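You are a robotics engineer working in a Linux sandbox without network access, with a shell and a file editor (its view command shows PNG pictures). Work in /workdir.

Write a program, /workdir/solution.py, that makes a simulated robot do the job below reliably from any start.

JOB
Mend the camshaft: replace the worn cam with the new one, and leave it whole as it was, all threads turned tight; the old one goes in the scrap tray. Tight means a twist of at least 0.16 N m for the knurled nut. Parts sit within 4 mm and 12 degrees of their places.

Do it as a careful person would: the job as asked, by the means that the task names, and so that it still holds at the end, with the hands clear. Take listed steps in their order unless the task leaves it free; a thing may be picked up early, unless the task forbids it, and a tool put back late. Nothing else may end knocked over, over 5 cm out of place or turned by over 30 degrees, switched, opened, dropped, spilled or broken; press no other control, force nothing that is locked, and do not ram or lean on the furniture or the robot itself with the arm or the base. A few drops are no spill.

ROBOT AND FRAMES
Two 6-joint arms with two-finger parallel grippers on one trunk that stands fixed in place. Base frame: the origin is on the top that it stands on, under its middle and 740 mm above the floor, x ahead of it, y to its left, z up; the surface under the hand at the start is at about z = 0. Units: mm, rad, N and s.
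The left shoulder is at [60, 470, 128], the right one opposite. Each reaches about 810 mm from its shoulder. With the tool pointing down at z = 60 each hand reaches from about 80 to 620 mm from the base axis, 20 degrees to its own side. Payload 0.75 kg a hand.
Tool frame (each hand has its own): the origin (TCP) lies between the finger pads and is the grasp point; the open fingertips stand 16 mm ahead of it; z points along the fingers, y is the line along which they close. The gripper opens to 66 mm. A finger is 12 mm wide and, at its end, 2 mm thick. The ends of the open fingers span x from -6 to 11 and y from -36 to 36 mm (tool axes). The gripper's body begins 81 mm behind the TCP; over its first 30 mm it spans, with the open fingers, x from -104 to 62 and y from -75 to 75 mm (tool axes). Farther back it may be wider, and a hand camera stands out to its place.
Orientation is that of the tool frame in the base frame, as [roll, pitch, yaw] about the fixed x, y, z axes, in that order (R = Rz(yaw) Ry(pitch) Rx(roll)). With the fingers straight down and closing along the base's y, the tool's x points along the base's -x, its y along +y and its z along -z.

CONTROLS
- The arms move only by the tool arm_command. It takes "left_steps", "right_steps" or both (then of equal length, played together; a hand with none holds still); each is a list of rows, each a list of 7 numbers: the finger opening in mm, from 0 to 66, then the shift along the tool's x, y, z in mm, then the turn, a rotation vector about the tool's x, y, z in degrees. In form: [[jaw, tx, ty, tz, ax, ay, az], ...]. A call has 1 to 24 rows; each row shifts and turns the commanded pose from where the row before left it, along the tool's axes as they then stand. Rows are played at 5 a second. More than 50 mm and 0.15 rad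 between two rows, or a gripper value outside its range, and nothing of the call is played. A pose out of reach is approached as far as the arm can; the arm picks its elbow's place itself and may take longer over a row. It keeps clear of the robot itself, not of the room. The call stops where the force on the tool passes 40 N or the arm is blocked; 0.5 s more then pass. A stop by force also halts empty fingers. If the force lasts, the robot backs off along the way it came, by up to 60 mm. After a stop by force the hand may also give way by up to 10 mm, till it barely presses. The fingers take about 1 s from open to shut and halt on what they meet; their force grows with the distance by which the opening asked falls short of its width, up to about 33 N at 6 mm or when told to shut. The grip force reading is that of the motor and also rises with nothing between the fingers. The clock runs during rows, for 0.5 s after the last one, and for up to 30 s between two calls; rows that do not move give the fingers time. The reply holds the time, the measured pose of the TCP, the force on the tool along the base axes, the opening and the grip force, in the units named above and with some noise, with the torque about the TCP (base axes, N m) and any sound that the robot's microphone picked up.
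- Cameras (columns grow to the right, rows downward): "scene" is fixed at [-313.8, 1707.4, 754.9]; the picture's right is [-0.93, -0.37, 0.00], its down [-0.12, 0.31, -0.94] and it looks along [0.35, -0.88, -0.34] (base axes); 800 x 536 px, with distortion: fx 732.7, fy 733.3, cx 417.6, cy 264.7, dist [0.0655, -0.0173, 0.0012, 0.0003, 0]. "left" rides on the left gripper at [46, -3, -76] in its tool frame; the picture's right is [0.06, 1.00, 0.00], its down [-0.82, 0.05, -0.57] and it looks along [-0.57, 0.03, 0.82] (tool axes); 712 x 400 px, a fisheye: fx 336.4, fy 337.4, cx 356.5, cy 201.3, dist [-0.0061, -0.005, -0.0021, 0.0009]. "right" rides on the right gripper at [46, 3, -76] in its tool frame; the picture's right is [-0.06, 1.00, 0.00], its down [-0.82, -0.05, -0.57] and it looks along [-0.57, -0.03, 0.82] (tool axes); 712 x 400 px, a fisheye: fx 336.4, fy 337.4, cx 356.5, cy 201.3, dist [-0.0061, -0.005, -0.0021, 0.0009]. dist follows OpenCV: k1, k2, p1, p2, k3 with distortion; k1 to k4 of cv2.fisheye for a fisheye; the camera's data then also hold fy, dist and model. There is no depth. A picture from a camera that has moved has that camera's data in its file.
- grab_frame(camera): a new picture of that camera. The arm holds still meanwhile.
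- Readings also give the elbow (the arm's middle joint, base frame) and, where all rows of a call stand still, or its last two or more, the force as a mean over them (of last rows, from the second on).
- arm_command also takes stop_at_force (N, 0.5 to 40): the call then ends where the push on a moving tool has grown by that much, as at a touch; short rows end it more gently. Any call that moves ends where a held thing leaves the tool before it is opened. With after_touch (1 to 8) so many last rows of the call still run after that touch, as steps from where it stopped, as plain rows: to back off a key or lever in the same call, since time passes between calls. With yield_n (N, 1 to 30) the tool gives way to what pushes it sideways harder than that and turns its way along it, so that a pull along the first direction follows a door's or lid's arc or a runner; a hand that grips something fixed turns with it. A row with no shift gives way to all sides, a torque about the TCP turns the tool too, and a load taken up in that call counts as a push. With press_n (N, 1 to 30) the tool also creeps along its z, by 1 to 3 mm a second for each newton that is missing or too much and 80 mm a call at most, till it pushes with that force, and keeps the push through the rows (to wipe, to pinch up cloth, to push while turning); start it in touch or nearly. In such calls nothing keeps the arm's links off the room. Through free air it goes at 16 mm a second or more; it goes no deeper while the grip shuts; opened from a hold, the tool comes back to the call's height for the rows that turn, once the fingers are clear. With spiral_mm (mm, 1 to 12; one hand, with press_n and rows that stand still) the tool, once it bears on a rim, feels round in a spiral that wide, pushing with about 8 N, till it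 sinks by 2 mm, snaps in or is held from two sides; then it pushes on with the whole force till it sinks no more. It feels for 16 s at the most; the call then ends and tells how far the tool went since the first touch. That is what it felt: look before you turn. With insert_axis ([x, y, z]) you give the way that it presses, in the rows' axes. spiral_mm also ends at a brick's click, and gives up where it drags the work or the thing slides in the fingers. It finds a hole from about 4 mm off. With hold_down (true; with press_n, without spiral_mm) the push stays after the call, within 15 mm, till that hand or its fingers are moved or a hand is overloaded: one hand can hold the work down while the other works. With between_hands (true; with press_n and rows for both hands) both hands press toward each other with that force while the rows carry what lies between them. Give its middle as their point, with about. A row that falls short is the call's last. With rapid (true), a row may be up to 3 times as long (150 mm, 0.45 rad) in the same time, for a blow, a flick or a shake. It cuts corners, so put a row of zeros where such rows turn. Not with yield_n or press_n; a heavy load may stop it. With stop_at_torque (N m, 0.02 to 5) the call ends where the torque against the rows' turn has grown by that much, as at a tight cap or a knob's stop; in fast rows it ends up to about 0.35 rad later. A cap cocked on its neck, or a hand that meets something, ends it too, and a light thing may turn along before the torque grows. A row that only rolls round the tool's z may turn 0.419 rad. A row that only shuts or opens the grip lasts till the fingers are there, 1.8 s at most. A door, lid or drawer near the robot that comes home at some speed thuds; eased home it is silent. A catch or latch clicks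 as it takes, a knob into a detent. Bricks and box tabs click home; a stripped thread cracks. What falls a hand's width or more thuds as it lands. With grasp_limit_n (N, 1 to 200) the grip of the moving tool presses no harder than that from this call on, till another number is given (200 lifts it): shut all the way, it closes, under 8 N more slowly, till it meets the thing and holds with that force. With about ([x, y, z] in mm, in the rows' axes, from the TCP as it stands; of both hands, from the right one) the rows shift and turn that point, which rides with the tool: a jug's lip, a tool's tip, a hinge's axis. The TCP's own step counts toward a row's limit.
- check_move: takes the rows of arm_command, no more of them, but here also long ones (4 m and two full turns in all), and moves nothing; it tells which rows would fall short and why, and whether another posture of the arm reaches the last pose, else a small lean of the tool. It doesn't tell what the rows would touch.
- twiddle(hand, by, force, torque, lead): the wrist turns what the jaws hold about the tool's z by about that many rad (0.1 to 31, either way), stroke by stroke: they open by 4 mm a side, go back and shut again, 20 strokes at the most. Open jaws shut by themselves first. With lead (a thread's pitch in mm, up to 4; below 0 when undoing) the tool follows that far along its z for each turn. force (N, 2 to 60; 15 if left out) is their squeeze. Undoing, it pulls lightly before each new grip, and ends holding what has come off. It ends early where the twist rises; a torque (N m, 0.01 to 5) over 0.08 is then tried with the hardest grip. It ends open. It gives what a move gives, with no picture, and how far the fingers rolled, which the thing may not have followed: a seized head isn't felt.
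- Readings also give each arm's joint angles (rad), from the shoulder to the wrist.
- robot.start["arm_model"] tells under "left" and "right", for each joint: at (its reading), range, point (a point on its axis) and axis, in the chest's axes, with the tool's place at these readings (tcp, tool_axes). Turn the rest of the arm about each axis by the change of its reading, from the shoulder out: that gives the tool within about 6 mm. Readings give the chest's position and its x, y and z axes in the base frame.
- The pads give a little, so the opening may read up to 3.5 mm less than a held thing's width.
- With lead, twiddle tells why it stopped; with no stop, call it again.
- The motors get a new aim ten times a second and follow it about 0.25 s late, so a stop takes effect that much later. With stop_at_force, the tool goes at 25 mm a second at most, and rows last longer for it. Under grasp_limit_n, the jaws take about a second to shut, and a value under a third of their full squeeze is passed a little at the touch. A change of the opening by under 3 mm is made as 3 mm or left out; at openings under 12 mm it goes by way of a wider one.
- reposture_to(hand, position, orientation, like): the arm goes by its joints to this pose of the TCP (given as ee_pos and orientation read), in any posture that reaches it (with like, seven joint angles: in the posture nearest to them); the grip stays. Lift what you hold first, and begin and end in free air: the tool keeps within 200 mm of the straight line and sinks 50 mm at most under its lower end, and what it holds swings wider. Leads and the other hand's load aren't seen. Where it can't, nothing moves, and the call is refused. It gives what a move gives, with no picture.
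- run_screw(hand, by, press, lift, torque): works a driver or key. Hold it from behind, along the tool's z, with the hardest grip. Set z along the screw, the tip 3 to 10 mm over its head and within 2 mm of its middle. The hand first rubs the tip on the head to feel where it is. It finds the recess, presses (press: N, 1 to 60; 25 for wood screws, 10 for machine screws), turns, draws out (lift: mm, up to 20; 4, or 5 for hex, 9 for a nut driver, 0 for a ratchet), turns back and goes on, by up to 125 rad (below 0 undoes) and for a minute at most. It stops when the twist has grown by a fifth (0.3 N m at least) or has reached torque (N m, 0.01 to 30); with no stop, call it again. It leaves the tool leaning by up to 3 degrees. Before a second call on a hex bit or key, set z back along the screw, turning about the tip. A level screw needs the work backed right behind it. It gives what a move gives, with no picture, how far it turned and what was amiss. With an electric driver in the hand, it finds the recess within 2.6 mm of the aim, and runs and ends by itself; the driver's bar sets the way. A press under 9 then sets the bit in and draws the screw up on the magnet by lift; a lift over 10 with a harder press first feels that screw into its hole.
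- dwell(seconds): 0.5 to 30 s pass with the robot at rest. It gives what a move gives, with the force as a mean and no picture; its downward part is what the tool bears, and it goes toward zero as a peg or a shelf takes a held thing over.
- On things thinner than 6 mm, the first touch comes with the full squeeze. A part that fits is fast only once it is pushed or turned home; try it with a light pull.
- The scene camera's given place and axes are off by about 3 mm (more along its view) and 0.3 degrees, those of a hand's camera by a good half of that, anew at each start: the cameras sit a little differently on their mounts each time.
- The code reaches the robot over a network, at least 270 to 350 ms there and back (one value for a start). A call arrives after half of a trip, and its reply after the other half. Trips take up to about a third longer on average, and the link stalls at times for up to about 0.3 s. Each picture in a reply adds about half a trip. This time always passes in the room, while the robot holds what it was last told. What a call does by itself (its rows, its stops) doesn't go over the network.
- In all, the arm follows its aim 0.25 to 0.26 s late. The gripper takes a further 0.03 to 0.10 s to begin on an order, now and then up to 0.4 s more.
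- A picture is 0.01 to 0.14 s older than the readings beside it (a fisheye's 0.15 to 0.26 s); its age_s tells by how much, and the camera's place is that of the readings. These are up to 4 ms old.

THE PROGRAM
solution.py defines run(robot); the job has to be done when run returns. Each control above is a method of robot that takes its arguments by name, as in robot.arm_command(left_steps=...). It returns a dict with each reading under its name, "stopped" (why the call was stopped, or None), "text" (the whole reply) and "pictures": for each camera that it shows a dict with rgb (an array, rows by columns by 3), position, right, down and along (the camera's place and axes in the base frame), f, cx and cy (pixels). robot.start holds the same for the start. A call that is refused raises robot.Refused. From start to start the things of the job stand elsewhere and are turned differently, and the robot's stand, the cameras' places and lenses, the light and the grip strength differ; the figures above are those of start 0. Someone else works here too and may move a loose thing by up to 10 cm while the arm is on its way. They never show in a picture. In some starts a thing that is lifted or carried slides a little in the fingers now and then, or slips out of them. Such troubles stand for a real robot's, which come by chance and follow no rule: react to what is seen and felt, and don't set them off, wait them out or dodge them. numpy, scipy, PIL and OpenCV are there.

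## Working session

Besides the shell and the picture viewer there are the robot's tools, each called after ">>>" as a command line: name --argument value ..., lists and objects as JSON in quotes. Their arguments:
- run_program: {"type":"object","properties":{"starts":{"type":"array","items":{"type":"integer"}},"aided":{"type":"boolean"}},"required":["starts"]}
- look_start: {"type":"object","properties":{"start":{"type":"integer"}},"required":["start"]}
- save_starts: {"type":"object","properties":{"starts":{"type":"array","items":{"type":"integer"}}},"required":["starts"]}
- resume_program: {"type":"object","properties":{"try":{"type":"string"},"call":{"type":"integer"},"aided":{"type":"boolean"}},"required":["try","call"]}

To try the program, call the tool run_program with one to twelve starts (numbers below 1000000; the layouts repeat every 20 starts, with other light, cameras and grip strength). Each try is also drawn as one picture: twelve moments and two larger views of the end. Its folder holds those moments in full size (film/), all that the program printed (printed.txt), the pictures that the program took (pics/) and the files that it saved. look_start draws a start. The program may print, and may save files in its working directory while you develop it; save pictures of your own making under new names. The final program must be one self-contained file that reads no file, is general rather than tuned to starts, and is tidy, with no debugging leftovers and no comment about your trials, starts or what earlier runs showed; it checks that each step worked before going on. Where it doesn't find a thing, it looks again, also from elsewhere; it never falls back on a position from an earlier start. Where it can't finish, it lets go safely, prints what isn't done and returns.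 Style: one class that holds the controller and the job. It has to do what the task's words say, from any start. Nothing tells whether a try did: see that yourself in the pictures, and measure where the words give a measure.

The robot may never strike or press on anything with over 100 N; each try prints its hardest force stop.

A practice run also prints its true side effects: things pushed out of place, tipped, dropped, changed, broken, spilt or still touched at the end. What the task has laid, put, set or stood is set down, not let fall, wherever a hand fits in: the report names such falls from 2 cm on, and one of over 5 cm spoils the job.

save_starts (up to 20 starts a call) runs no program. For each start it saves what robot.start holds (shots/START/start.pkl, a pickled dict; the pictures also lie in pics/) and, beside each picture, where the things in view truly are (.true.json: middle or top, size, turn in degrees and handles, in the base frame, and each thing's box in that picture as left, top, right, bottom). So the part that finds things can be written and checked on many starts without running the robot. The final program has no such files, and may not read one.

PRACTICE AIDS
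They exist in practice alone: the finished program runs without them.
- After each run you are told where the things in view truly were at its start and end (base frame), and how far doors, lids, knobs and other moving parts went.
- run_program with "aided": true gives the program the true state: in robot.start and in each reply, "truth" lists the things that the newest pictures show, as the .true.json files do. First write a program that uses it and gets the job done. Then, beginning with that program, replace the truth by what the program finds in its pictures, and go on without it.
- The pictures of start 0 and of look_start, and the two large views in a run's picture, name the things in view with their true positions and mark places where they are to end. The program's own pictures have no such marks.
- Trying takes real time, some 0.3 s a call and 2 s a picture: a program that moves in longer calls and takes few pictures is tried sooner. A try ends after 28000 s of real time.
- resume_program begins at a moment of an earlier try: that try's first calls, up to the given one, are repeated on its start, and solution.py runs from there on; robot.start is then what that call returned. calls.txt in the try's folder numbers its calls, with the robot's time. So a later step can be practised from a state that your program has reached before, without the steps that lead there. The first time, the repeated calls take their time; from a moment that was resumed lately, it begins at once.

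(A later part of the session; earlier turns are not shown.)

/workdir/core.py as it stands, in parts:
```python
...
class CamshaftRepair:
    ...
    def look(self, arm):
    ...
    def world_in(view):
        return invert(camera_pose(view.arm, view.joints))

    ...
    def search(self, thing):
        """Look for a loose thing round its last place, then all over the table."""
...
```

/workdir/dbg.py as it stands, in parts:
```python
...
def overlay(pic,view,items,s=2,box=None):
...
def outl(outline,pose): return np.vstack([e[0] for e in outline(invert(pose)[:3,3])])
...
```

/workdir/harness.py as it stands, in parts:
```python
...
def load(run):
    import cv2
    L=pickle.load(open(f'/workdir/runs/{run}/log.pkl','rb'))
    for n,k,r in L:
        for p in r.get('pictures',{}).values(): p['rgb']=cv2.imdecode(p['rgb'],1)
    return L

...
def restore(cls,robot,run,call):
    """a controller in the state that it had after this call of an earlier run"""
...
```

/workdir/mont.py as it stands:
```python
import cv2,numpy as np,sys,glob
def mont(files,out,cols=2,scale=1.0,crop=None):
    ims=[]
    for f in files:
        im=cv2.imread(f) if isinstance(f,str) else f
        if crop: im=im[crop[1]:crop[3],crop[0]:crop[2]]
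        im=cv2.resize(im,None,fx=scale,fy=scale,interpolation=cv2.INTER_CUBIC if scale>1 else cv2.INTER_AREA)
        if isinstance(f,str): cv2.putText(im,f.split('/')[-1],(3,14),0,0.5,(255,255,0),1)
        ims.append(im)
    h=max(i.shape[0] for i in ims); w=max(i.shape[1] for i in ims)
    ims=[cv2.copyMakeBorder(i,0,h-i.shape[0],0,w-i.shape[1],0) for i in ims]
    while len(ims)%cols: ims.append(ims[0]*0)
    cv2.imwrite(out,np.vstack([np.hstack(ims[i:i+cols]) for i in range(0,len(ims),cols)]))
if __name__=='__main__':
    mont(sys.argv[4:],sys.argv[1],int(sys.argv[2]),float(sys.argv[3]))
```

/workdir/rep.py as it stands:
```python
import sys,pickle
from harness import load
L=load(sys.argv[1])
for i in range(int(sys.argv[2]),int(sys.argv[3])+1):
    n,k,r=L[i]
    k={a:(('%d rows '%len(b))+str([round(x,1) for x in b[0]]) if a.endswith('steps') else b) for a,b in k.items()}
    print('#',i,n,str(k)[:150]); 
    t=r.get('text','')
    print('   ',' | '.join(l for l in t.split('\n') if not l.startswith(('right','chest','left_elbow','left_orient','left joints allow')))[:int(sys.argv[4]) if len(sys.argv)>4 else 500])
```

>>> run_program --starts '[39,1055,1156,1257,1358,1459,1560,1661,1762,1863,1964,2065]' --aided true

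```text
start 39: the program ran to its end; ended at 764 s after 373 calls; force stops 0; side effects: none; picture: runs/035_start39/film.png
truly, at the start (base frame, mm): blue cam middle [191.0, 90.0, 65.0], turned -90.0 degrees; cam spacer middle [195.0, 90.0, 76.0], turned -90.0 degrees; white cam middle [197.0, 93.0, 86.0], turned 150.0 degrees; cam spacer middle [195.0, 90.0, 97.0], turned -90.0 degrees; new cam middle [237.0, -65.0, 6.0], turned -168.0 degrees; cam spacer middle [195.0, 90.0, 117.0], turned -90.0 degrees; green cam middle [193.0, 93.0, 128.0], turned -150.0 degrees; cam spacer middle [195.0, 90.0, 138.0], turned -90.0 degrees; yellow cam middle [193.0, 87.0, 149.0], turned -30.0 degrees; knurled nut middle [195.0, 90.0, 165.0], turned -90.0 degrees; worn cam middle [197.0, 87.0, 107.0], turned 30.0 degrees; scrap tray top [145.0, -209.0, 4.0], turned -114.0 degrees; cam switch housing middle [207.0, 90.0, 85.0], turned -90.0 degrees; timing chart middle [351.0, 431.0, 133.0], turned -79.0 degrees; scrap tray middle [145.0, -209.0, 18.0], turned -114.0 degrees
truly, at the end (base frame, mm): blue cam middle [189.0, 93.0, 65.0], turned -91.0 degrees; cam spacer middle [193.0, 93.0, 76.0], turned -91.0 degrees; white cam middle [195.0, 96.0, 86.0], turned 149.0 degrees; cam spacer middle [193.0, 92.0, 97.0], turned -91.0 degrees; new cam middle [195.0, 89.0, 107.0], turned 29.0 degrees; cam spacer middle [192.0, 93.0, 117.0], turned -121.0 degrees; green cam middle [191.0, 96.0, 128.0], turned -151.0 degrees; cam spacer middle [193.0, 93.0, 138.0], turned 149.0 degrees; yellow cam middle [191.0, 89.0, 149.0], turned -31.0 degrees; knurled nut middle [193.0, 93.0, 165.0], turned -170.0 degrees; worn cam middle [150.0, -211.0, 10.0], turned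 89.0 degrees; scrap tray top [145.0, -209.0, 4.0], turned -114.0 degrees; timing chart middle [351.0, 431.0, 133.0], turned -79.0 degrees; scrap tray middle [145.0, -209.0, 18.0], turned -114.0 degrees

start 1055: the program ran to its end; ended at 678 s after 365 calls; force stops 0; side effects: none; picture: runs/035_start1055/film.png
truly, at the start (base frame, mm): blue cam middle [291.0, 90.0, 65.0], turned -90.0 degrees; cam spacer middle [295.0, 90.0, 76.0], turned -90.0 degrees; white cam middle [297.0, 94.0, 86.0], turned 150.0 degrees; cam spacer middle [295.0, 90.0, 97.0], turned -90.0 degrees; new cam middle [152.0, 2.0, 6.0], turned 76.0 degrees; cam spacer middle [295.0, 90.0, 117.0], turned -90.0 degrees; green cam middle [293.0, 94.0, 128.0], turned -150.0 degrees; cam spacer middle [295.0, 90.0, 138.0], turned -90.0 degrees; yellow cam middle [293.0, 87.0, 149.0], turned -30.0 degrees; knurled nut middle [295.0, 90.0, 165.0], turned -90.0 degrees; worn cam middle [297.0, 87.0, 107.0], turned 30.0 degrees; scrap tray top [435.0, -153.0, 4.0], turned -77.0 degrees; cam switch housing middle [307.0, 90.0, 85.0], turned -90.0 degrees; scrap tray middle [435.0, -153.0, 18.0], turned -77.0 degrees; timing chart middle [538.0, 328.0, 133.0], turned -91.0 degrees
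truly, at the end (base frame, mm): blue cam middle [288.0, 94.0, 65.0], turned -91.0 degrees; cam spacer middle [292.0, 94.0, 76.0], turned -91.0 degrees; white cam middle [294.0, 97.0, 86.0], turned 149.0 degrees; cam spacer middle [292.0, 94.0, 97.0], turned -91.0 degrees; new cam middle [294.0, 90.0, 107.0], turned 30.0 degrees; cam spacer middle [291.0, 94.0, 117.0], turned -77.0 degrees; green cam middle [290.0, 97.0, 128.0], turned -151.0 degrees; cam spacer middle [291.0, 94.0, 138.0], turned -77.0 degrees; yellow cam middle [290.0, 90.0, 149.0], turned -32.0 degrees; knurled nut middle [292.0, 94.0, 165.0], turned 167.0 degrees; worn cam middle [435.0, -153.0, 10.0], turned -50.0 degrees; timing chart middle [538.0, 328.0, 133.0], turned -91.0 degrees
#204 DROPPED in slide (-163 87 56.9 -90) 391.2

start 1156: the program ran to its end; ended at 767 s after 373 calls; force stops 0; side effects: none; picture: runs/035_start1156/film.png
truly, at the start (base frame, mm): blue cam middle [291.0, 90.0, 65.0], turned -90.0 degrees; white cam middle [297.0, 94.0, 86.0], turned 150.0 degrees; new cam middle [116.0, -27.0, 6.0], turned -81.0 degrees; green cam middle [293.0, 94.0, 128.0], turned -150.0 degrees; yellow cam middle [293.0, 87.0, 149.0], turned -30.0 degrees; knurled nut middle [295.0, 90.0, 165.0], turned -90.0 degrees; worn cam middle [297.0, 87.0, 107.0], turned 30.0 degrees; scrap tray top [353.0, -261.0, 4.0], turned -123.0 degrees; cam switch housing middle [307.0, 90.0, 85.0], turned -90.0 degrees; scrap tray middle [353.0, -261.0, 18.0], turned -123.0 degrees; timing chart middle [478.0, 442.0, 133.0], turned -74.0 degrees
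truly, at the end (base frame, mm): blue cam middle [289.0, 92.0, 65.0], turned -91.0 degrees; white cam middle [295.0, 96.0, 86.0], turned 149.0 degrees; new cam middle [295.0, 88.0, 107.0], turned 29.0 degrees; green cam middle [291.0, 96.0, 128.0], turned -150.0 degrees; yellow cam middle [291.0, 89.0, 149.0], turned -31.0 degrees; knurled nut middle [293.0, 92.0, 165.0], turned 178.0 degrees; worn cam middle [354.0, -266.0, 10.0], turned 31.0 degrees; scrap tray top [352.0, -262.0, 4.0], turned -123.0 degrees; timing chart middle [478.0, 442.0, 133.0], turned -74.0 degrees; scrap tray middle [352.0, -262.0, 18.0], turned -123.0 degrees

start 1257: the program ran to its end; ended at 668 s after 347 calls; force stops 0; side effects: none; picture: runs/035_start1257/film.png
truly, at the start (base frame, mm): blue cam middle [291.0, 90.0, 65.0], turned -90.0 degrees; cam spacer middle [295.0, 90.0, 76.0], turned -90.0 degrees; white cam middle [297.0, 94.0, 86.0], turned 150.0 degrees; cam spacer middle [295.0, 90.0, 97.0], turned -90.0 degrees; new cam middle [115.0, -99.0, 6.0], turned 1.0 degrees; cam spacer middle [295.0, 90.0, 117.0], turned -90.0 degrees; green cam middle [293.0, 94.0, 128.0], turned -150.0 degrees; cam spacer middle [295.0, 90.0, 138.0], turned -90.0 degrees; yellow cam middle [293.0, 87.0, 149.0], turned -30.0 degrees; knurled nut middle [295.0, 90.0, 165.0], turned -90.0 degrees; worn cam middle [297.0, 87.0, 107.0], turned 30.0 degrees; scrap tray top [401.0, -219.0, 4.0], turned -70.0 degrees; cam switch housing middle [307.0, 90.0, 85.0], turned -90.0 degrees; scrap tray middle [401.0, -219.0, 18.0], turned -70.0 degrees
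truly, at the end (base frame, mm): blue cam middle [288.0, 93.0, 65.0], turned -91.0 degrees; cam spacer middle [292.0, 93.0, 76.0], turned -91.0 degrees; white cam middle [294.0, 96.0, 86.0], turned 149.0 degrees; cam spacer middle [292.0, 93.0, 97.0], turned -91.0 degrees; new cam middle [294.0, 89.0, 107.0], turned 30.0 degrees; cam spacer middle [292.0, 93.0, 117.0], turned -89.0 degrees; green cam middle [290.0, 96.0, 128.0], turned -149.0 degrees; cam spacer middle [292.0, 93.0, 138.0], turned -90.0 degrees; yellow cam middle [290.0, 89.0, 149.0], turned -31.0 degrees; knurled nut middle [292.0, 93.0, 165.0], turned -157.0 degrees; worn cam middle [408.0, -219.0, 10.0], turned 111.0 degrees; scrap tray top [401.0, -218.0, 4.0], turned -70.0 degrees; timing chart middle [527.0, 428.0, 133.0], turned -83.0 degrees; scrap tray middle [401.0, -218.0, 18.0], turned -70.0 degrees

start 1358: the program ran to its end; ended at 717 s after 368 calls; force stops 0; side effects: none; picture: runs/035_start1358/film.png
truly, at the start (base frame, mm): blue cam middle [191.0, 90.0, 65.0], turned -90.0 degrees; cam spacer middle [195.0, 90.0, 76.0], turned -90.0 degrees; white cam middle [197.0, 93.0, 86.0], turned 150.0 degrees; cam spacer middle [195.0, 90.0, 97.0], turned -90.0 degrees; new cam middle [319.0, -61.0, 6.0], turned 25.0 degrees; cam spacer middle [195.0, 90.0, 117.0], turned -90.0 degrees; green cam middle [193.0, 93.0, 128.0], turned -150.0 degrees; cam spacer middle [195.0, 90.0, 138.0], turned -90.0 degrees; yellow cam middle [193.0, 87.0, 149.0], turned -30.0 degrees; knurled nut middle [195.0, 90.0, 165.0], turned -90.0 degrees; worn cam middle [197.0, 87.0, 107.0], turned 30.0 degrees; scrap tray top [117.0, -141.0, 4.0], turned -89.0 degrees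; cam switch housing middle [207.0, 90.0, 85.0], turned -90.0 degrees; timing chart middle [403.0, 458.0, 133.0], turned -81.0 degrees
truly, at the end (base frame, mm): blue cam middle [189.0, 92.0, 65.0], turned -91.0 degrees; cam spacer middle [193.0, 92.0, 76.0], turned -91.0 degrees; white cam middle [195.0, 96.0, 86.0], turned 149.0 degrees; cam spacer middle [193.0, 92.0, 97.0], turned -91.0 degrees; new cam middle [195.0, 89.0, 107.0], turned 30.0 degrees; cam spacer middle [193.0, 93.0, 117.0], turned -92.0 degrees; green cam middle [191.0, 96.0, 128.0], turned -150.0 degrees; cam spacer middle [193.0, 92.0, 138.0], turned -134.0 degrees; yellow cam middle [191.0, 89.0, 149.0], turned -31.0 degrees; knurled nut middle [193.0, 92.0, 165.0], turned -154.0 degrees; worn cam middle [115.0, -142.0, 10.0], turned -90.0 degrees; scrap tray top [117.0, -141.0, 4.0], turned -89.0 degrees; timing chart middle [403.0, 458.0, 133.0], turned -81.0 degrees

start 1459: the program ran to its end; ended at 539 s after 263 calls; force stops 1, the hardest at 61 N; side effects: none; picture: runs/035_start1459/film.png
truly, at the start (base frame, mm): blue cam middle [191.0, 90.0, 65.0], turned -90.0 degrees; white cam middle [197.0, 94.0, 86.0], turned 150.0 degrees; new cam middle [237.0, -65.0, 6.0], turned -168.0 degrees; green cam middle [193.0, 94.0, 128.0], turned -150.0 degrees; yellow cam middle [193.0, 87.0, 149.0], turned -30.0 degrees; knurled nut middle [195.0, 90.0, 165.0], turned -90.0 degrees; worn cam middle [197.0, 87.0, 107.0], turned 30.0 degrees; scrap tray top [145.0, -209.0, 4.0], turned -114.0 degrees; cam switch housing middle [207.0, 90.0, 85.0], turned -90.0 degrees; scrap tray middle [145.0, -209.0, 18.0], turned -114.0 degrees; timing chart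 middle [351.0, 431.0, 133.0], turned -79.0 degrees
truly, at the end (base frame, mm): blue cam middle [190.0, 91.0, 65.0], turned -90.0 degrees; white cam middle [196.0, 95.0, 86.0], turned 150.0 degrees; cam spacer middle [194.0, 91.0, 97.0], turned -90.0 degrees; new cam middle [200.0, 265.0, 6.0], turned -150.0 degrees; cam spacer middle [61.0, 135.0, 5.0], turned 89.0 degrees; green cam middle [-17.0, 273.0, 6.0], turned 180.0 degrees; cam spacer middle [-2.0, 195.0, 5.0], turned 149.0 degrees; yellow cam middle [76.0, 243.0, 6.0], turned 149.0 degrees; knurled nut middle [148.0, 256.0, 9.0], turned 121.0 degrees; worn cam middle [142.0, -209.0, 10.0], turned -179.0 degrees; scrap tray top [143.0, -211.0, 4.0], turned -114.0 degrees; timing chart middle [351.0, 431.0, 133.0], turned -79.0 degrees; scrap tray middle [143.0, -211.0, 18.0], turned -114.0 degrees
Stopped: the camshaft unit cannot be made out. Not done: fit the new cam, fit the lower spacer, fit the green cam, fit the upper spacer, fit the yellow cam, tighten the nut.

start 1560: the program ran to its end; ended at 695 s after 353 calls; force stops 0; side effects: none; picture: runs/035_start1560/film.png
truly, at the start (base frame, mm): blue cam middle [241.0, 90.0, 65.0], turned -90.0 degrees; cam spacer middle [245.0, 90.0, 76.0], turned -90.0 degrees; white cam middle [247.0, 94.0, 86.0], turned 150.0 degrees; cam spacer middle [245.0, 90.0, 97.0], turned -90.0 degrees; new cam middle [215.0, -130.0, 6.0], turned 144.0 degrees; cam spacer middle [245.0, 90.0, 117.0], turned -90.0 degrees; green cam middle [243.0, 94.0, 128.0], turned -150.0 degrees; cam spacer middle [245.0, 90.0, 138.0], turned -90.0 degrees; yellow cam middle [243.0, 87.0, 149.0], turned -30.0 degrees; knurled nut middle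 [245.0, 90.0, 165.0], turned -90.0 degrees; worn cam middle [247.0, 87.0, 107.0], turned 30.0 degrees; scrap tray top [415.0, -130.0, 4.0], turned -110.0 degrees; cam switch housing middle [257.0, 90.0, 85.0], turned -90.0 degrees; scrap tray middle [415.0, -130.0, 18.0], turned -110.0 degrees; timing chart middle [409.0, 460.0, 133.0], turned -108.0 degrees
truly, at the end (base frame, mm): blue cam middle [239.0, 92.0, 65.0], turned -90.0 degrees; cam spacer middle [243.0, 92.0, 76.0], turned -90.0 degrees; white cam middle [245.0, 95.0, 86.0], turned 150.0 degrees; cam spacer middle [243.0, 92.0, 97.0], turned -91.0 degrees; new cam middle [245.0, 89.0, 107.0], turned 30.0 degrees; cam spacer middle [243.0, 92.0, 117.0], turned -91.0 degrees; green cam middle [241.0, 95.0, 128.0], turned -150.0 degrees; cam spacer middle [243.0, 92.0, 138.0], turned -104.0 degrees; yellow cam middle [241.0, 88.0, 149.0], turned -31.0 degrees; knurled nut middle [243.0, 92.0, 165.0], turned 163.0 degrees; worn cam middle [419.0, -132.0, 10.0], turned 71.0 degrees; timing chart middle [409.0, 460.0, 133.0], turned -108.0 degrees

start 1661: the program ran to its end; ended at 779 s after 402 calls; force stops 1, the hardest at 62 N; side effects: none; picture: runs/035_start1661/film.png
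truly, at the start (base frame, mm): blue cam middle [141.0, 40.0, 65.0], turned -90.0 degrees; cam spacer middle [145.0, 40.0, 76.0], turned -90.0 degrees; white cam middle [147.0, 43.0, 86.0], turned 150.0 degrees; cam spacer middle [145.0, 40.0, 97.0], turned -90.0 degrees; new cam middle [182.0, -137.0, 6.0], turned -77.0 degrees; cam spacer middle [145.0, 40.0, 117.0], turned -90.0 degrees; green cam middle [143.0, 43.0, 128.0], turned -150.0 degrees; cam spacer middle [145.0, 40.0, 138.0], turned -90.0 degrees; yellow cam middle [143.0, 37.0, 149.0], turned -30.0 degrees; knurled nut middle [145.0, 40.0, 165.0], turned -90.0 degrees; worn cam middle [147.0, 37.0, 107.0], turned 30.0 degrees; scrap tray top [199.0, -305.0, 4.0], turned -102.0 degrees; timing chart middle [407.0, 348.0, 133.0], turned -92.0 degrees; scrap tray middle [199.0, -305.0, 18.0], turned -102.0 degrees; cam switch housing middle [157.0, 40.0, 85.0], turned -90.0 degrees
truly, at the end (base frame, mm): blue cam middle [140.0, 41.0, 65.0], turned -91.0 degrees; cam spacer middle [144.0, 41.0, 76.0], turned -91.0 degrees; white cam middle [146.0, 44.0, 86.0], turned 149.0 degrees; cam spacer middle [144.0, 41.0, 97.0], turned -91.0 degrees; new cam middle [146.0, 37.0, 107.0], turned 31.0 degrees; cam spacer middle [144.0, 41.0, 118.0], turned -40.0 degrees; green cam middle [142.0, 45.0, 128.0], turned -151.0 degrees; cam spacer middle [144.0, 41.0, 139.0], turned -90.0 degrees; yellow cam middle [142.0, 37.0, 149.0], turned -31.0 degrees; knurled nut middle [144.0, 41.0, 163.0], turned 142.0 degrees; worn cam middle [204.0, -305.0, 10.0], turned 83.0 degrees; scrap tray top [198.0, -300.0, 4.0], turned -102.0 degrees; timing chart middle [407.0, 348.0, 133.0], turned -92.0 degrees; scrap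 tray middle [198.0, -300.0, 18.0], turned -102.0 degrees
#79 DROPPED in slide (-28 178 120.1 -90) 172.2

start 1762: the program ran to its end; ended at 704 s after 345 calls; force stops 0; side effects: none; picture: runs/035_start1762/film.png
truly, at the start (base frame, mm): blue cam middle [291.0, 90.0, 65.0], turned -90.0 degrees; cam spacer middle [295.0, 90.0, 76.0], turned -90.0 degrees; white cam middle [297.0, 93.0, 86.0], turned 150.0 degrees; cam spacer middle [295.0, 90.0, 97.0], turned -90.0 degrees; new cam middle [116.0, -59.0, 6.0], turned 70.0 degrees; cam spacer middle [295.0, 90.0, 117.0], turned -90.0 degrees; green cam middle [293.0, 93.0, 128.0], turned -150.0 degrees; cam spacer middle [295.0, 90.0, 138.0], turned -90.0 degrees; yellow cam middle [293.0, 87.0, 149.0], turned -30.0 degrees; knurled nut middle [295.0, 90.0, 165.0], turned -90.0 degrees; worn cam middle [297.0, 87.0, 107.0], turned 30.0 degrees; scrap tray top [347.0, -124.0, 4.0], turned -108.0 degrees; cam switch housing middle [307.0, 90.0, 85.0], turned -90.0 degrees; scrap tray middle [347.0, -124.0, 18.0], turned -108.0 degrees; timing chart middle [499.0, 443.0, 133.0], turned -83.0 degrees
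truly, at the end (base frame, mm): blue cam middle [287.0, 93.0, 65.0], turned -91.0 degrees; cam spacer middle [291.0, 93.0, 76.0], turned -91.0 degrees; white cam middle [294.0, 96.0, 86.0], turned 149.0 degrees; cam spacer middle [291.0, 93.0, 97.0], turned -91.0 degrees; new cam middle [293.0, 89.0, 107.0], turned 30.0 degrees; cam spacer middle [291.0, 93.0, 117.0], turned -91.0 degrees; green cam middle [289.0, 96.0, 128.0], turned -150.0 degrees; cam spacer middle [291.0, 93.0, 138.0], turned -90.0 degrees; yellow cam middle [289.0, 89.0, 149.0], turned -31.0 degrees; knurled nut middle [291.0, 93.0, 165.0], turned -148.0 degrees; worn cam middle [365.0, -131.0, 10.0], turned 70.0 degrees; scrap tray top [347.0, -120.0, 4.0], turned -108.0 degrees; timing chart middle [499.0, 443.0, 133.0], turned -83.0 degrees

start 1863: the program ran to its end; ended at 774 s after 385 calls; force stops 0; side effects: none; picture: runs/035_start1863/film.png
truly, at the start (base frame, mm): blue cam middle [141.0, 90.0, 65.0], turned -90.0 degrees; cam spacer middle [145.0, 90.0, 76.0], turned -90.0 degrees; white cam middle [147.0, 93.0, 86.0], turned 150.0 degrees; cam spacer middle [145.0, 90.0, 97.0], turned -90.0 degrees; new cam middle [208.0, -44.0, 6.0], turned -105.0 degrees; cam spacer middle [145.0, 90.0, 117.0], turned -90.0 degrees; green cam middle [143.0, 93.0, 128.0], turned -150.0 degrees; cam spacer middle [145.0, 90.0, 138.0], turned -90.0 degrees; yellow cam middle [143.0, 87.0, 149.0], turned -30.0 degrees; knurled nut middle [145.0, 90.0, 165.0], turned -90.0 degrees; worn cam middle [147.0, 87.0, 107.0], turned 30.0 degrees; scrap tray top [155.0, -231.0, 4.0], turned -22.0 degrees; cam switch housing middle [157.0, 90.0, 85.0], turned -90.0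 degrees; timing chart middle [365.0, 450.0, 133.0], turned -99.0 degrees; scrap tray middle [155.0, -231.0, 18.0], turned -22.0 degrees
truly, at the end (base frame, mm): blue cam middle [140.0, 91.0, 65.0], turned -91.0 degrees; cam spacer middle [144.0, 91.0, 76.0], turned -91.0 degrees; white cam middle [146.0, 95.0, 86.0], turned 149.0 degrees; cam spacer middle [144.0, 91.0, 97.0], turned -91.0 degrees; new cam middle [146.0, 88.0, 107.0], turned 31.0 degrees; cam spacer middle [144.0, 91.0, 118.0], turned -90.0 degrees; green cam middle [142.0, 95.0, 128.0], turned -150.0 degrees; cam spacer middle [144.0, 92.0, 139.0], turned -83.0 degrees; yellow cam middle [142.0, 88.0, 149.0], turned -31.0 degrees; knurled nut middle [144.0, 91.0, 163.0], turned 151.0 degrees; worn cam middle [157.0, -227.0, 10.0], turned 131.0 degrees; scrap tray top [155.0, -231.0, 4.0], turned -22.0 degrees; timing chart middle [365.0, 450.0, 133.0], turned -99.0 degrees; scrap tray middle [155.0, -231.0, 18.0], turned -22.0 degrees

start 1964: the program ran to its end; ended at 778 s after 404 calls; force stops 0; side effects: none; picture: runs/035_start1964/film.png
truly, at the start (base frame, mm): blue cam middle [191.0, 90.0, 65.0], turned -90.0 degrees; cam spacer middle [195.0, 90.0, 76.0], turned -90.0 degrees; white cam middle [197.0, 93.0, 86.0], turned 150.0 degrees; cam spacer middle [195.0, 90.0, 97.0], turned -90.0 degrees; new cam middle [40.0, -146.0, 6.0], turned -8.0 degrees; cam spacer middle [195.0, 90.0, 117.0], turned -90.0 degrees; green cam middle [193.0, 93.0, 128.0], turned -150.0 degrees; cam spacer middle [195.0, 90.0, 138.0], turned -90.0 degrees; yellow cam middle [193.0, 87.0, 149.0], turned -30.0 degrees; knurled nut middle [195.0, 90.0, 165.0], turned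 -90.0 degrees; worn cam middle [197.0, 87.0, 107.0], turned 30.0 degrees; scrap tray top [370.0, -232.0, 4.0], turned -75.0 degrees; cam switch housing middle [207.0, 90.0, 85.0], turned -90.0 degrees; scrap tray middle [370.0, -232.0, 18.0], turned -75.0 degrees; timing chart middle [437.0, 343.0, 133.0], turned -92.0 degrees
truly, at the end (base frame, mm): blue cam middle [188.0, 94.0, 65.0], turned -91.0 degrees; cam spacer middle [192.0, 94.0, 76.0], turned -91.0 degrees; white cam middle [194.0, 97.0, 86.0], turned 149.0 degrees; cam spacer middle [192.0, 94.0, 97.0], turned -91.0 degrees; new cam middle [194.0, 90.0, 107.0], turned 30.0 degrees; cam spacer middle [192.0, 94.0, 118.0], turned -90.0 degrees; green cam middle [190.0, 98.0, 128.0], turned -151.0 degrees; cam spacer middle [192.0, 94.0, 139.0], turned -96.0 degrees; yellow cam middle [190.0, 90.0, 149.0], turned -32.0 degrees; knurled nut middle [192.0, 94.0, 163.0], turned 168.0 degrees; worn cam middle [376.0, -231.0, 10.0], turned 110.0 degrees; timing chart middle [437.0, 343.0, 133.0], turned -92.0 degrees; scrap tray middle [370.0, -232.0, 18.0], turned -75.0 degrees

start 2065: the program ran to its end; ended at 909 s after 465 calls; force stops 0; side effects: none; picture: runs/035_start2065/film.png
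truly, at the start (base frame, mm): blue cam middle [241.0, -10.0, 65.0], turned -90.0 degrees; cam spacer middle [245.0, -10.0, 76.0], turned -90.0 degrees; white cam middle [247.0, -7.0, 86.0], turned 150.0 degrees; cam spacer middle [245.0, -10.0, 97.0], turned -90.0 degrees; new cam middle [190.0, -198.0, 6.0], turned -7.0 degrees; cam spacer middle [245.0, -10.0, 117.0], turned -90.0 degrees; green cam middle [243.0, -7.0, 128.0], turned -150.0 degrees; cam spacer middle [245.0, -10.0, 138.0], turned -90.0 degrees; yellow cam middle [243.0, -13.0, 149.0], turned -30.0 degrees; knurled nut middle [245.0, -10.0, 165.0], turned -90.0 degrees; worn cam middle [247.0, -13.0, 107.0], turned 30.0 degrees; scrap tray top [366.0, -218.0, 4.0], turned -122.0 degrees; scrap tray middle [366.0, -218.0, 18.0], turned -122.0 degrees; cam switch housing middle [257.0, -10.0, 85.0], turned -90.0 degrees; timing chart middle [494.0, 265.0, 133.0], turned -93.0 degrees
truly, at the end (base frame, mm): blue cam middle [241.0, -10.0, 65.0], turned -90.0 degrees; white cam middle [247.0, -6.0, 86.0], turned 150.0 degrees; new cam middle [247.0, -13.0, 107.0], turned 31.0 degrees; green cam middle [243.0, -6.0, 128.0], turned -150.0 degrees; yellow cam middle [243.0, -13.0, 149.0], turned -31.0 degrees; knurled nut middle [245.0, -9.0, 163.0], turned -141.0 degrees; worn cam middle [369.0, -219.0, 10.0], turned 62.0 degrees; scrap tray top [365.0, -219.0, 4.0], turned -122.0 degrees; timing chart middle [494.0, 265.0, 133.0], turned -93.0 degrees; scrap tray middle [365.0, -219.0, 18.0], turned -122.0 degrees
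#81 DROPPED in slide (-75 196 53.0 -60) 176.3
```

```bash
cd /workdir && awk '/mount new cam/,0' runs/035_start1459/out.txt | head -48 | cut -c1-170; python3 - <<'E'
from harness import load
for run in ('035_start1459','035_start1661'):
  L=load(run)
  for m,(n,k,r) in enumerate(L):
    if r.get('stopped') and 'force' in r['stopped']: print(run,m,r['stopped'][:90],{a:(len(b) if 'steps' in a else b) for a,b in k.items()},r['left_ee_pos'],r['left_contact_force'],r['right_ee_pos'],r['right_contact_force'])
E
```

```text
#182 380s mount new cam
#182 380s   fetch left new cam arr
#182     choose_grip left new cam arr ->  left tilt 0 True
#182 380s     pick left new cam (-2 -2 17.5 -150)
#182 380s         retire right
#182       travel left (32 -146 97.6 -48) -> None [-0.5  1.6  1.4][-0.2  0.2 -0. ]
#186       sight views new cam (43 -160 0.1 102) 30 -> True  fit 75 0.93 [-0.3 -0.4 -1.2][ 0.1 -0.1  5.9](45 -159 -1.1 102)
#186       slide left (47 -161 35.4 -48) 120 -> True [-0.5  1.9  0.3][-0.3  0.2  0. ] F[-4 13  0]
#187       slide left (47 -161 16.4 -48) 50 -> True [-0.9 -0.7 -0.9][-0.1 -0.3 -0. ] F[ 0 -1  2]
#188       grasp left new cam (-2 -2 17.5 -150) -> True w 44.7
#189       slide left (47 -161 56.4 -48) -> True [-0.7  0.6  2.7][-0.3  0.2 -0. ] F[ 1 -3 -5]
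#190 399s   put_on new cam
#190 399s     face_shaft (-2 1 202.5 150)
#190       travel left (-2 1 202.5 150) -> None [ 1.2  0.6 -1.2][ 0.1 -0.   0.1]
#194         sight_load view -> None [ 2.4  0.4 18.6][  -0.    -0.1 -149.7] fit 67 0.78 [ 0.3 -0.7 -1.1][-0.1 -0.  -0.3]
#194       sight_housing view -> False  fit 43 0.96 [ 0.2 -0.   0.2][ 0.  -0.   0.4]
#194       travel left (19 -12 222.5 150) -> None [ 0.3 -0.   0.7][ 0.3 -0.1  0.1]
#197         sight_load view -> None [ 2.3  0.4 18.7][  -0.2   -0.1 -149.8] fit 67 0.79 [-0.1 -0.1 -0.1][-0.  -0.2  0.1]
#197       sight_housing view -> False  fit 37 0.88 [-0.1 -0.3 -0. ][ 0.1 -0.1  0.6]
#197       travel left (-17 -25 222.5 150) -> None [-0.2  0.3 -0.5][ 0.3 -0.   0.1]
#199         sight_load view -> None [ 2.4  0.4 18.7][  -0.1   -0.1 -150.3] fit 65 0.76 [0.1 0.  0. ][-0.1 -0.1  0.5]
#199       sight_housing view -> False  fit 27 0.90 [ 0.2 -0.1  0.1][-0.  -0.   0.2]
#199       travel left (13 27 222.5 150) -> None [ 0.9 -0.8  1. ][-0.2 -0.1  0.1]
#201         sight_load view -> None [ 2.4  0.4 18.7][  -0.3   -0.1 -150.2] fit 67 0.78 [-0.1 -0.  -0.1][-0.  -0.2 -0.1]
#201       sight_housing view -> False  fit 15 0.48 [ 0.6 -0.5  0. ][ -0.    0.  -10.8]
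#201       travel left (-65 238 320.1 -90) -> None [ 0.8  1.3 -0.2][-0.1  0.1 -0.1]
#202 422s       survey left
#204           sight_load view -> None [ 2.7  0.3 18.2][  -1.5    0.3 -150.7] fit 66 0.79 [0.2 0.2 0.5][ 0.5 -1.   0.5]
#204         sight_fingers view -> None 
#205           sight_load view -> None [ 3.   0.4 17.7][  -1.     0.6 -149.8] fit 68 0.80 [0.3 0.1 0.5][ 0.6 -0.6 -0.9]
#207           sight_load view -> None [ 3.1  0.2 17.4][  -1.9    0.5 -149.8] fit 71 0.85 [0.1 0.2 0.3][ 0.7 -1.3 -0. ]
#209           sight_load view -> None [ 2.8  0.3 17.9][  -1.5    0.3 -150.2] fit 68 0.81 [-0.2 -0.2 -0.5][ 0.5 -1.   0.4]
#209 430s         discover_housing views None
#209           sight_housing view -> False  fit 32 1.00 [-65.6  35.7  -0. ][ 0. -0.  8.]
#209           sight_housing view -> False  fit 6 0.15 [11.2  2.5 -0. ][  0.    0.  -18.4]
#209           sight_housing view -> False  fit 0 0.00 [ 0. -0. -0.][-0.  0.  0.]
#211           sight_load view -> None [ 2.6  0.4 18.2][  -0.6    0.1 -149.8] fit 70 0.82 [-0.2 -0.3 -0.3][ 0.2 -0.4 -0.4]
#211 434s         discover_housing views None
#211           sight_housing view -> True  fit 67 0.94 [ 2.  -1.9 -0.1][-0.1 -0.  39.4]
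#211           sight_housing view -> False  fit 6 0.67 [ 0.4  0.5 -0.3][0. 0. 0.]
#211           sight_housing view -> False  fit 5 0.71 [0.2 0.  0. ][0. 0. 0.]
#211           sight_housing view -> False  fit 30 0.97 [ 0.3  1.1 -0. ][-0.   0.   0.1]
#213           sight_load view -> None [ 2.8  0.4 18. ][  -0.1    0.4 -149.5] fit 68 0.80 [0.2 0.1 0.3][ 0.3 -0.  -0.3]
#213 440s         discover_housing views None
#213           sight_housing view -> True  fit 67 0.94 [ 2.  -1.9 -0.1][-0.1 -0.  39.4]
#213           sight_housing view -> False  fit 6 0.67 [ 0.4  0.5 -0.3][0. 0. 0.]
#213           sight_housing view -> False  fit 5 0.71 [0.2 0.  0. ][0. 0. 0.]
#213           sight_housing view -> False  fit 30 0.97 [ 0.3  1.1 -0. ][-0.   0.   0.1]
035_start1459 251 stopped in row 4 (left hand): the force on the tool passed its limit at 61 N (the readings {'left_steps': 4} [130.1, 243.1, 32.9] [-0.1, 1.3, 5.6] [254.7, -474.6, 333.2] [-0.3, 0.8, -0.1]
035_start1661 226 stopped in row 1 (left hand): the force on the tool passed its limit at 62 N (the readings {'left_steps': 1} [-29.4, 257.4, 13.2] [2.1, 2.8, 1.1] [259.1, -472.1, 330.6] [0.4, -0.1, 0.4]
```

```bash
cd /workdir && python3 - <<'E'
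import glob,re,collections,numpy as np
D=collections.defaultdict(list)
for f in glob.glob('runs/03[45]_*/out.txt'):
    cur=None
    for l in open(f):
        m=re.search(r'(put_on|reach_down_shaft|check_shaft) (\w+ ?\w*)',l)
        if m: cur=m.group(1)[:6]+' '+m.group(2).strip(); first=True
        m=re.search(r'sight_housing view -> (\w+) +fit (\d+) ([\d.]+)',l)
        if m and cur and first: D[cur].append((int(m.group(2)),float(m.group(3)))); first=False
for k,v in D.items():
    v=np.array(v); print(k.ljust(22),len(v),np.percentile(v[:,0],[0,10,50,100]),np.percentile(v[:,1],[0,10,50]).round(2))
from dbg import *
from harness import load,restore
run='035_start1459'; L=load(run)
class R: start=L[0][2]
ims=[]
for m in (193,196,198,200):
    while L[m][0]!='grab_frame': m+=1
    j=restore(CamshaftRepair,R,run,m-1); j.robot=Record(grab_frame=lambda camera:L[m][2]); v=j.look(j.left); w=j.world_in(v)
    ims.append(overlay(L[m][2]['pictures']['left'],v,[(w,outl(housing_outline,w),(0,0,255))],1)[:330,100:620])
mont(ims,'v/a.png',2)
E
awk '/^#2(4[6-9]|5[0-2])/' runs/035_start1459/out.txt | cut -c1-150 | head; echo; awk '/^#22[0-7]/' runs/035_start1661/out.txt | cut -c1-150;  python3 rep.py 035_start1661 223 226 330
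```

```text
reach_ nut             45 [113. 116. 124. 140.] [0.78 0.8  0.86]
reach_ yellow cam      23 [ 91.   96.2 105.  116. ] [0.74 0.78 0.85]
reach_ upper spacer    24 [115.  119.3 123.5 130. ] [0.81 0.83 0.86]
reach_ green cam       23 [106.  108.2 114.  119. ] [0.79 0.8  0.84]
reach_ lower spacer    23 [115. 119. 125. 129.] [0.8  0.83 0.87]
reach_ worn cam        23 [105.  109.2 112.  117. ] [0.78 0.81 0.82]
put_on new cam         23 [43.  51.2 59.  66. ] [0.8  0.87 0.92]
check_ new cam         22 [104.  113.2 116.  122. ] [0.79 0.82 0.85]
put_on lower spacer    22 [74.  76.1 81.5 87. ] [0.83 0.84 0.9 ]
check_ lower spacer    22 [104.  106.1 109.5 118. ] [0.79 0.81 0.85]
put_on green cam       21 [51. 54. 58. 65.] [0.81 0.83 0.9 ]
check_ green cam       21 [105. 112. 117. 121.] [0.8  0.82 0.85]
put_on upper spacer    21 [73. 76. 81. 88.] [0.83 0.84 0.89]
check_ upper spacer    21 [101. 104. 110. 115.] [0.78 0.81 0.85]
put_on yellow cam      21 [42. 42. 50. 61.] [0.66 0.72 0.84]
check_ yellow cam      21 [105. 109. 118. 125.] [0.79 0.8  0.86]
put_on nut             21 [74. 76. 80. 88.] [0.83 0.84 0.88]
check_ nut             21 [100. 100. 106. 111.] [0.76 0.78 0.82]
#247           sight_load view -> None [ 2.1  0.4 18.5][  -0.3   -0.3 -150.5] fit 68 0.80 [-0.1 -0.  -0. ][-0.1 -0.3 -0.1]
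#247         sight_housing view -> False  fit 33 0.85 [ 0.3  0.2 -0. ][-0.   0.  -0.1]
#247 508s let_go 
#247 508s   set_down left
#247     choose_spot left None None -> (-57 168 0.0 90) 
#247     travel left (-56 166 118.5 -60) -> None [ 0.  -0.2 -1.3][-0.   0.1  0.1]
#249       sight_load view -> None [ 2.4  0.4 18. ][  -0.     0.5 -149.9] fit 68 0.81 [0.3 0.1 0.5][ 0.3  0.1 -0.6]
#249 513s     lay left (-57 168 0.0 90)
#249       move_load left (-57 168 0.0 90) 12.0 120 -> 4.6 [ 0.  -0.8  4.6][-0.1  0.2 -0.2] F[-1  0 -2]
#251       move_load left (-57 168 0.0 90) -1.0 40 -> 15.9 [-3.4 -2.3 15.9][-0.7  1.4  0.4] F[0 0 3]

#220         sight_housing view -> True  fit 116 0.86 [-0.3 -0.5  0.2][-0.  -0.  -0.3]
#220       sight views new cam (0 0 101.4 -60) 0 -> True  fit 47 0.67 [ 0.5  1.4 -0. ][-0.1  0.1 -4.9](-0 -1 101.4 -59)
#220 425s mount lower spacer
#220 425s   fetch left lower spacer arr
#220     choose_grip left lower spacer arr ->  left tilt 0 True
#220 425s     pick left lower spacer (2 0 17.5 0)
#220       travel left (-193 220 96.3 -30) -> None [ 0.4 -1.5 -1. ][ 0.1 -0.1 -0.1]
#223       sight views lower spacer (-178 211 -1.2 -30) 30 -> True  fit 83 0.92 [ 1.8  0.7 -1.4][-0.1  0.1  0. ](-179 212 -2.6 -30)
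#223       slide left (-177 211 32.9 -30) 120 -> True [ 1.5 -0.3 -0.7][ 0.1 -0.1  0. ] F[-1  0  2]
#224       slide left (-177 211 14.9 -30) 50 -> True [ 0.3  0.6 -1.2][ 0.2 -0.2 -0.2] F[-1  0  4]
#225       grasp left lower spacer (2 0 17.5 0) -> False w 21.6
# 223 arm_command {'left_steps': '5 rows [56.0, -3.8, -0.2, 9.2, 0.0, -0.1, -0.0]'}
    time: 433.0 | left_ee_pos: [-38.6, 244.4, 30.7] | left_contact_force: [-1.3, 0.0, 2.3] | left_torque: [0.11, -0.08, -0.02] | left_width: 55.8 | left_finger_force: 0.0 | left_joint angles: [2.005, -0.124, 0.0, 2.438, -0.038, 0.812, 1.452]
# 224 arm_command {'left_steps': '4 rows [56.0, 0.8, -0.4, 3.4, 0.1, -0.1, -0.0]'}
    time: 434.7 | left_ee_pos: [-37.3, 244.9, 13.2] | left_contact_force: [-0.7, 0.0, 3.8] | left_torque: [0.16, -0.07, 0.04] | left_width: 55.8 | left_finger_force: 0.1 | left_joint angles: [2.0, -0.077, 0.0, 2.464, -0.038, 0.737, 1.449]
# 225 arm_command {'left_steps': '1 rows [0.0, 0.0, 0.0, 0.0, 0.0, 0.0, 0.0]'}
    time: 436.3 | left_ee_pos: [-35.8, 246.9, 12.4] | left_contact_force: [2.0, 4.0, 7.8] | left_mean force: [1.3, 3.62, 7.68] | left_torque: [-0.09, -0.03, -0.04] | left_width: 0.0 | left_finger_force: 24.7 | left_joint angles: [1.997, -0.073, 0.0, 2.464, -0.035, 0.747, 1.443]
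# 226 arm_command {'left_steps': '1 rows [66.0, 0.0, 0.0, 0.0, 0.0, 0.0, 0.0]'}
    time: 437.6 | left_ee_pos: [-29.4, 257.4, 13.2] | left_contact_force: [2.1, 2.8, 1.1] | left_mean force: [4.69, 10.2, 15.6] | left_torque: [0.08, -0.06, -0.1] | left_width: 22.0 | left_finger_force: 0.1 | left_joint angles: [1.991, -0.087, 0.0, 2.478, -0.035, 0.787, 1.443] | stops so far: 1, the hardest at 62 N | stopped in row 
```

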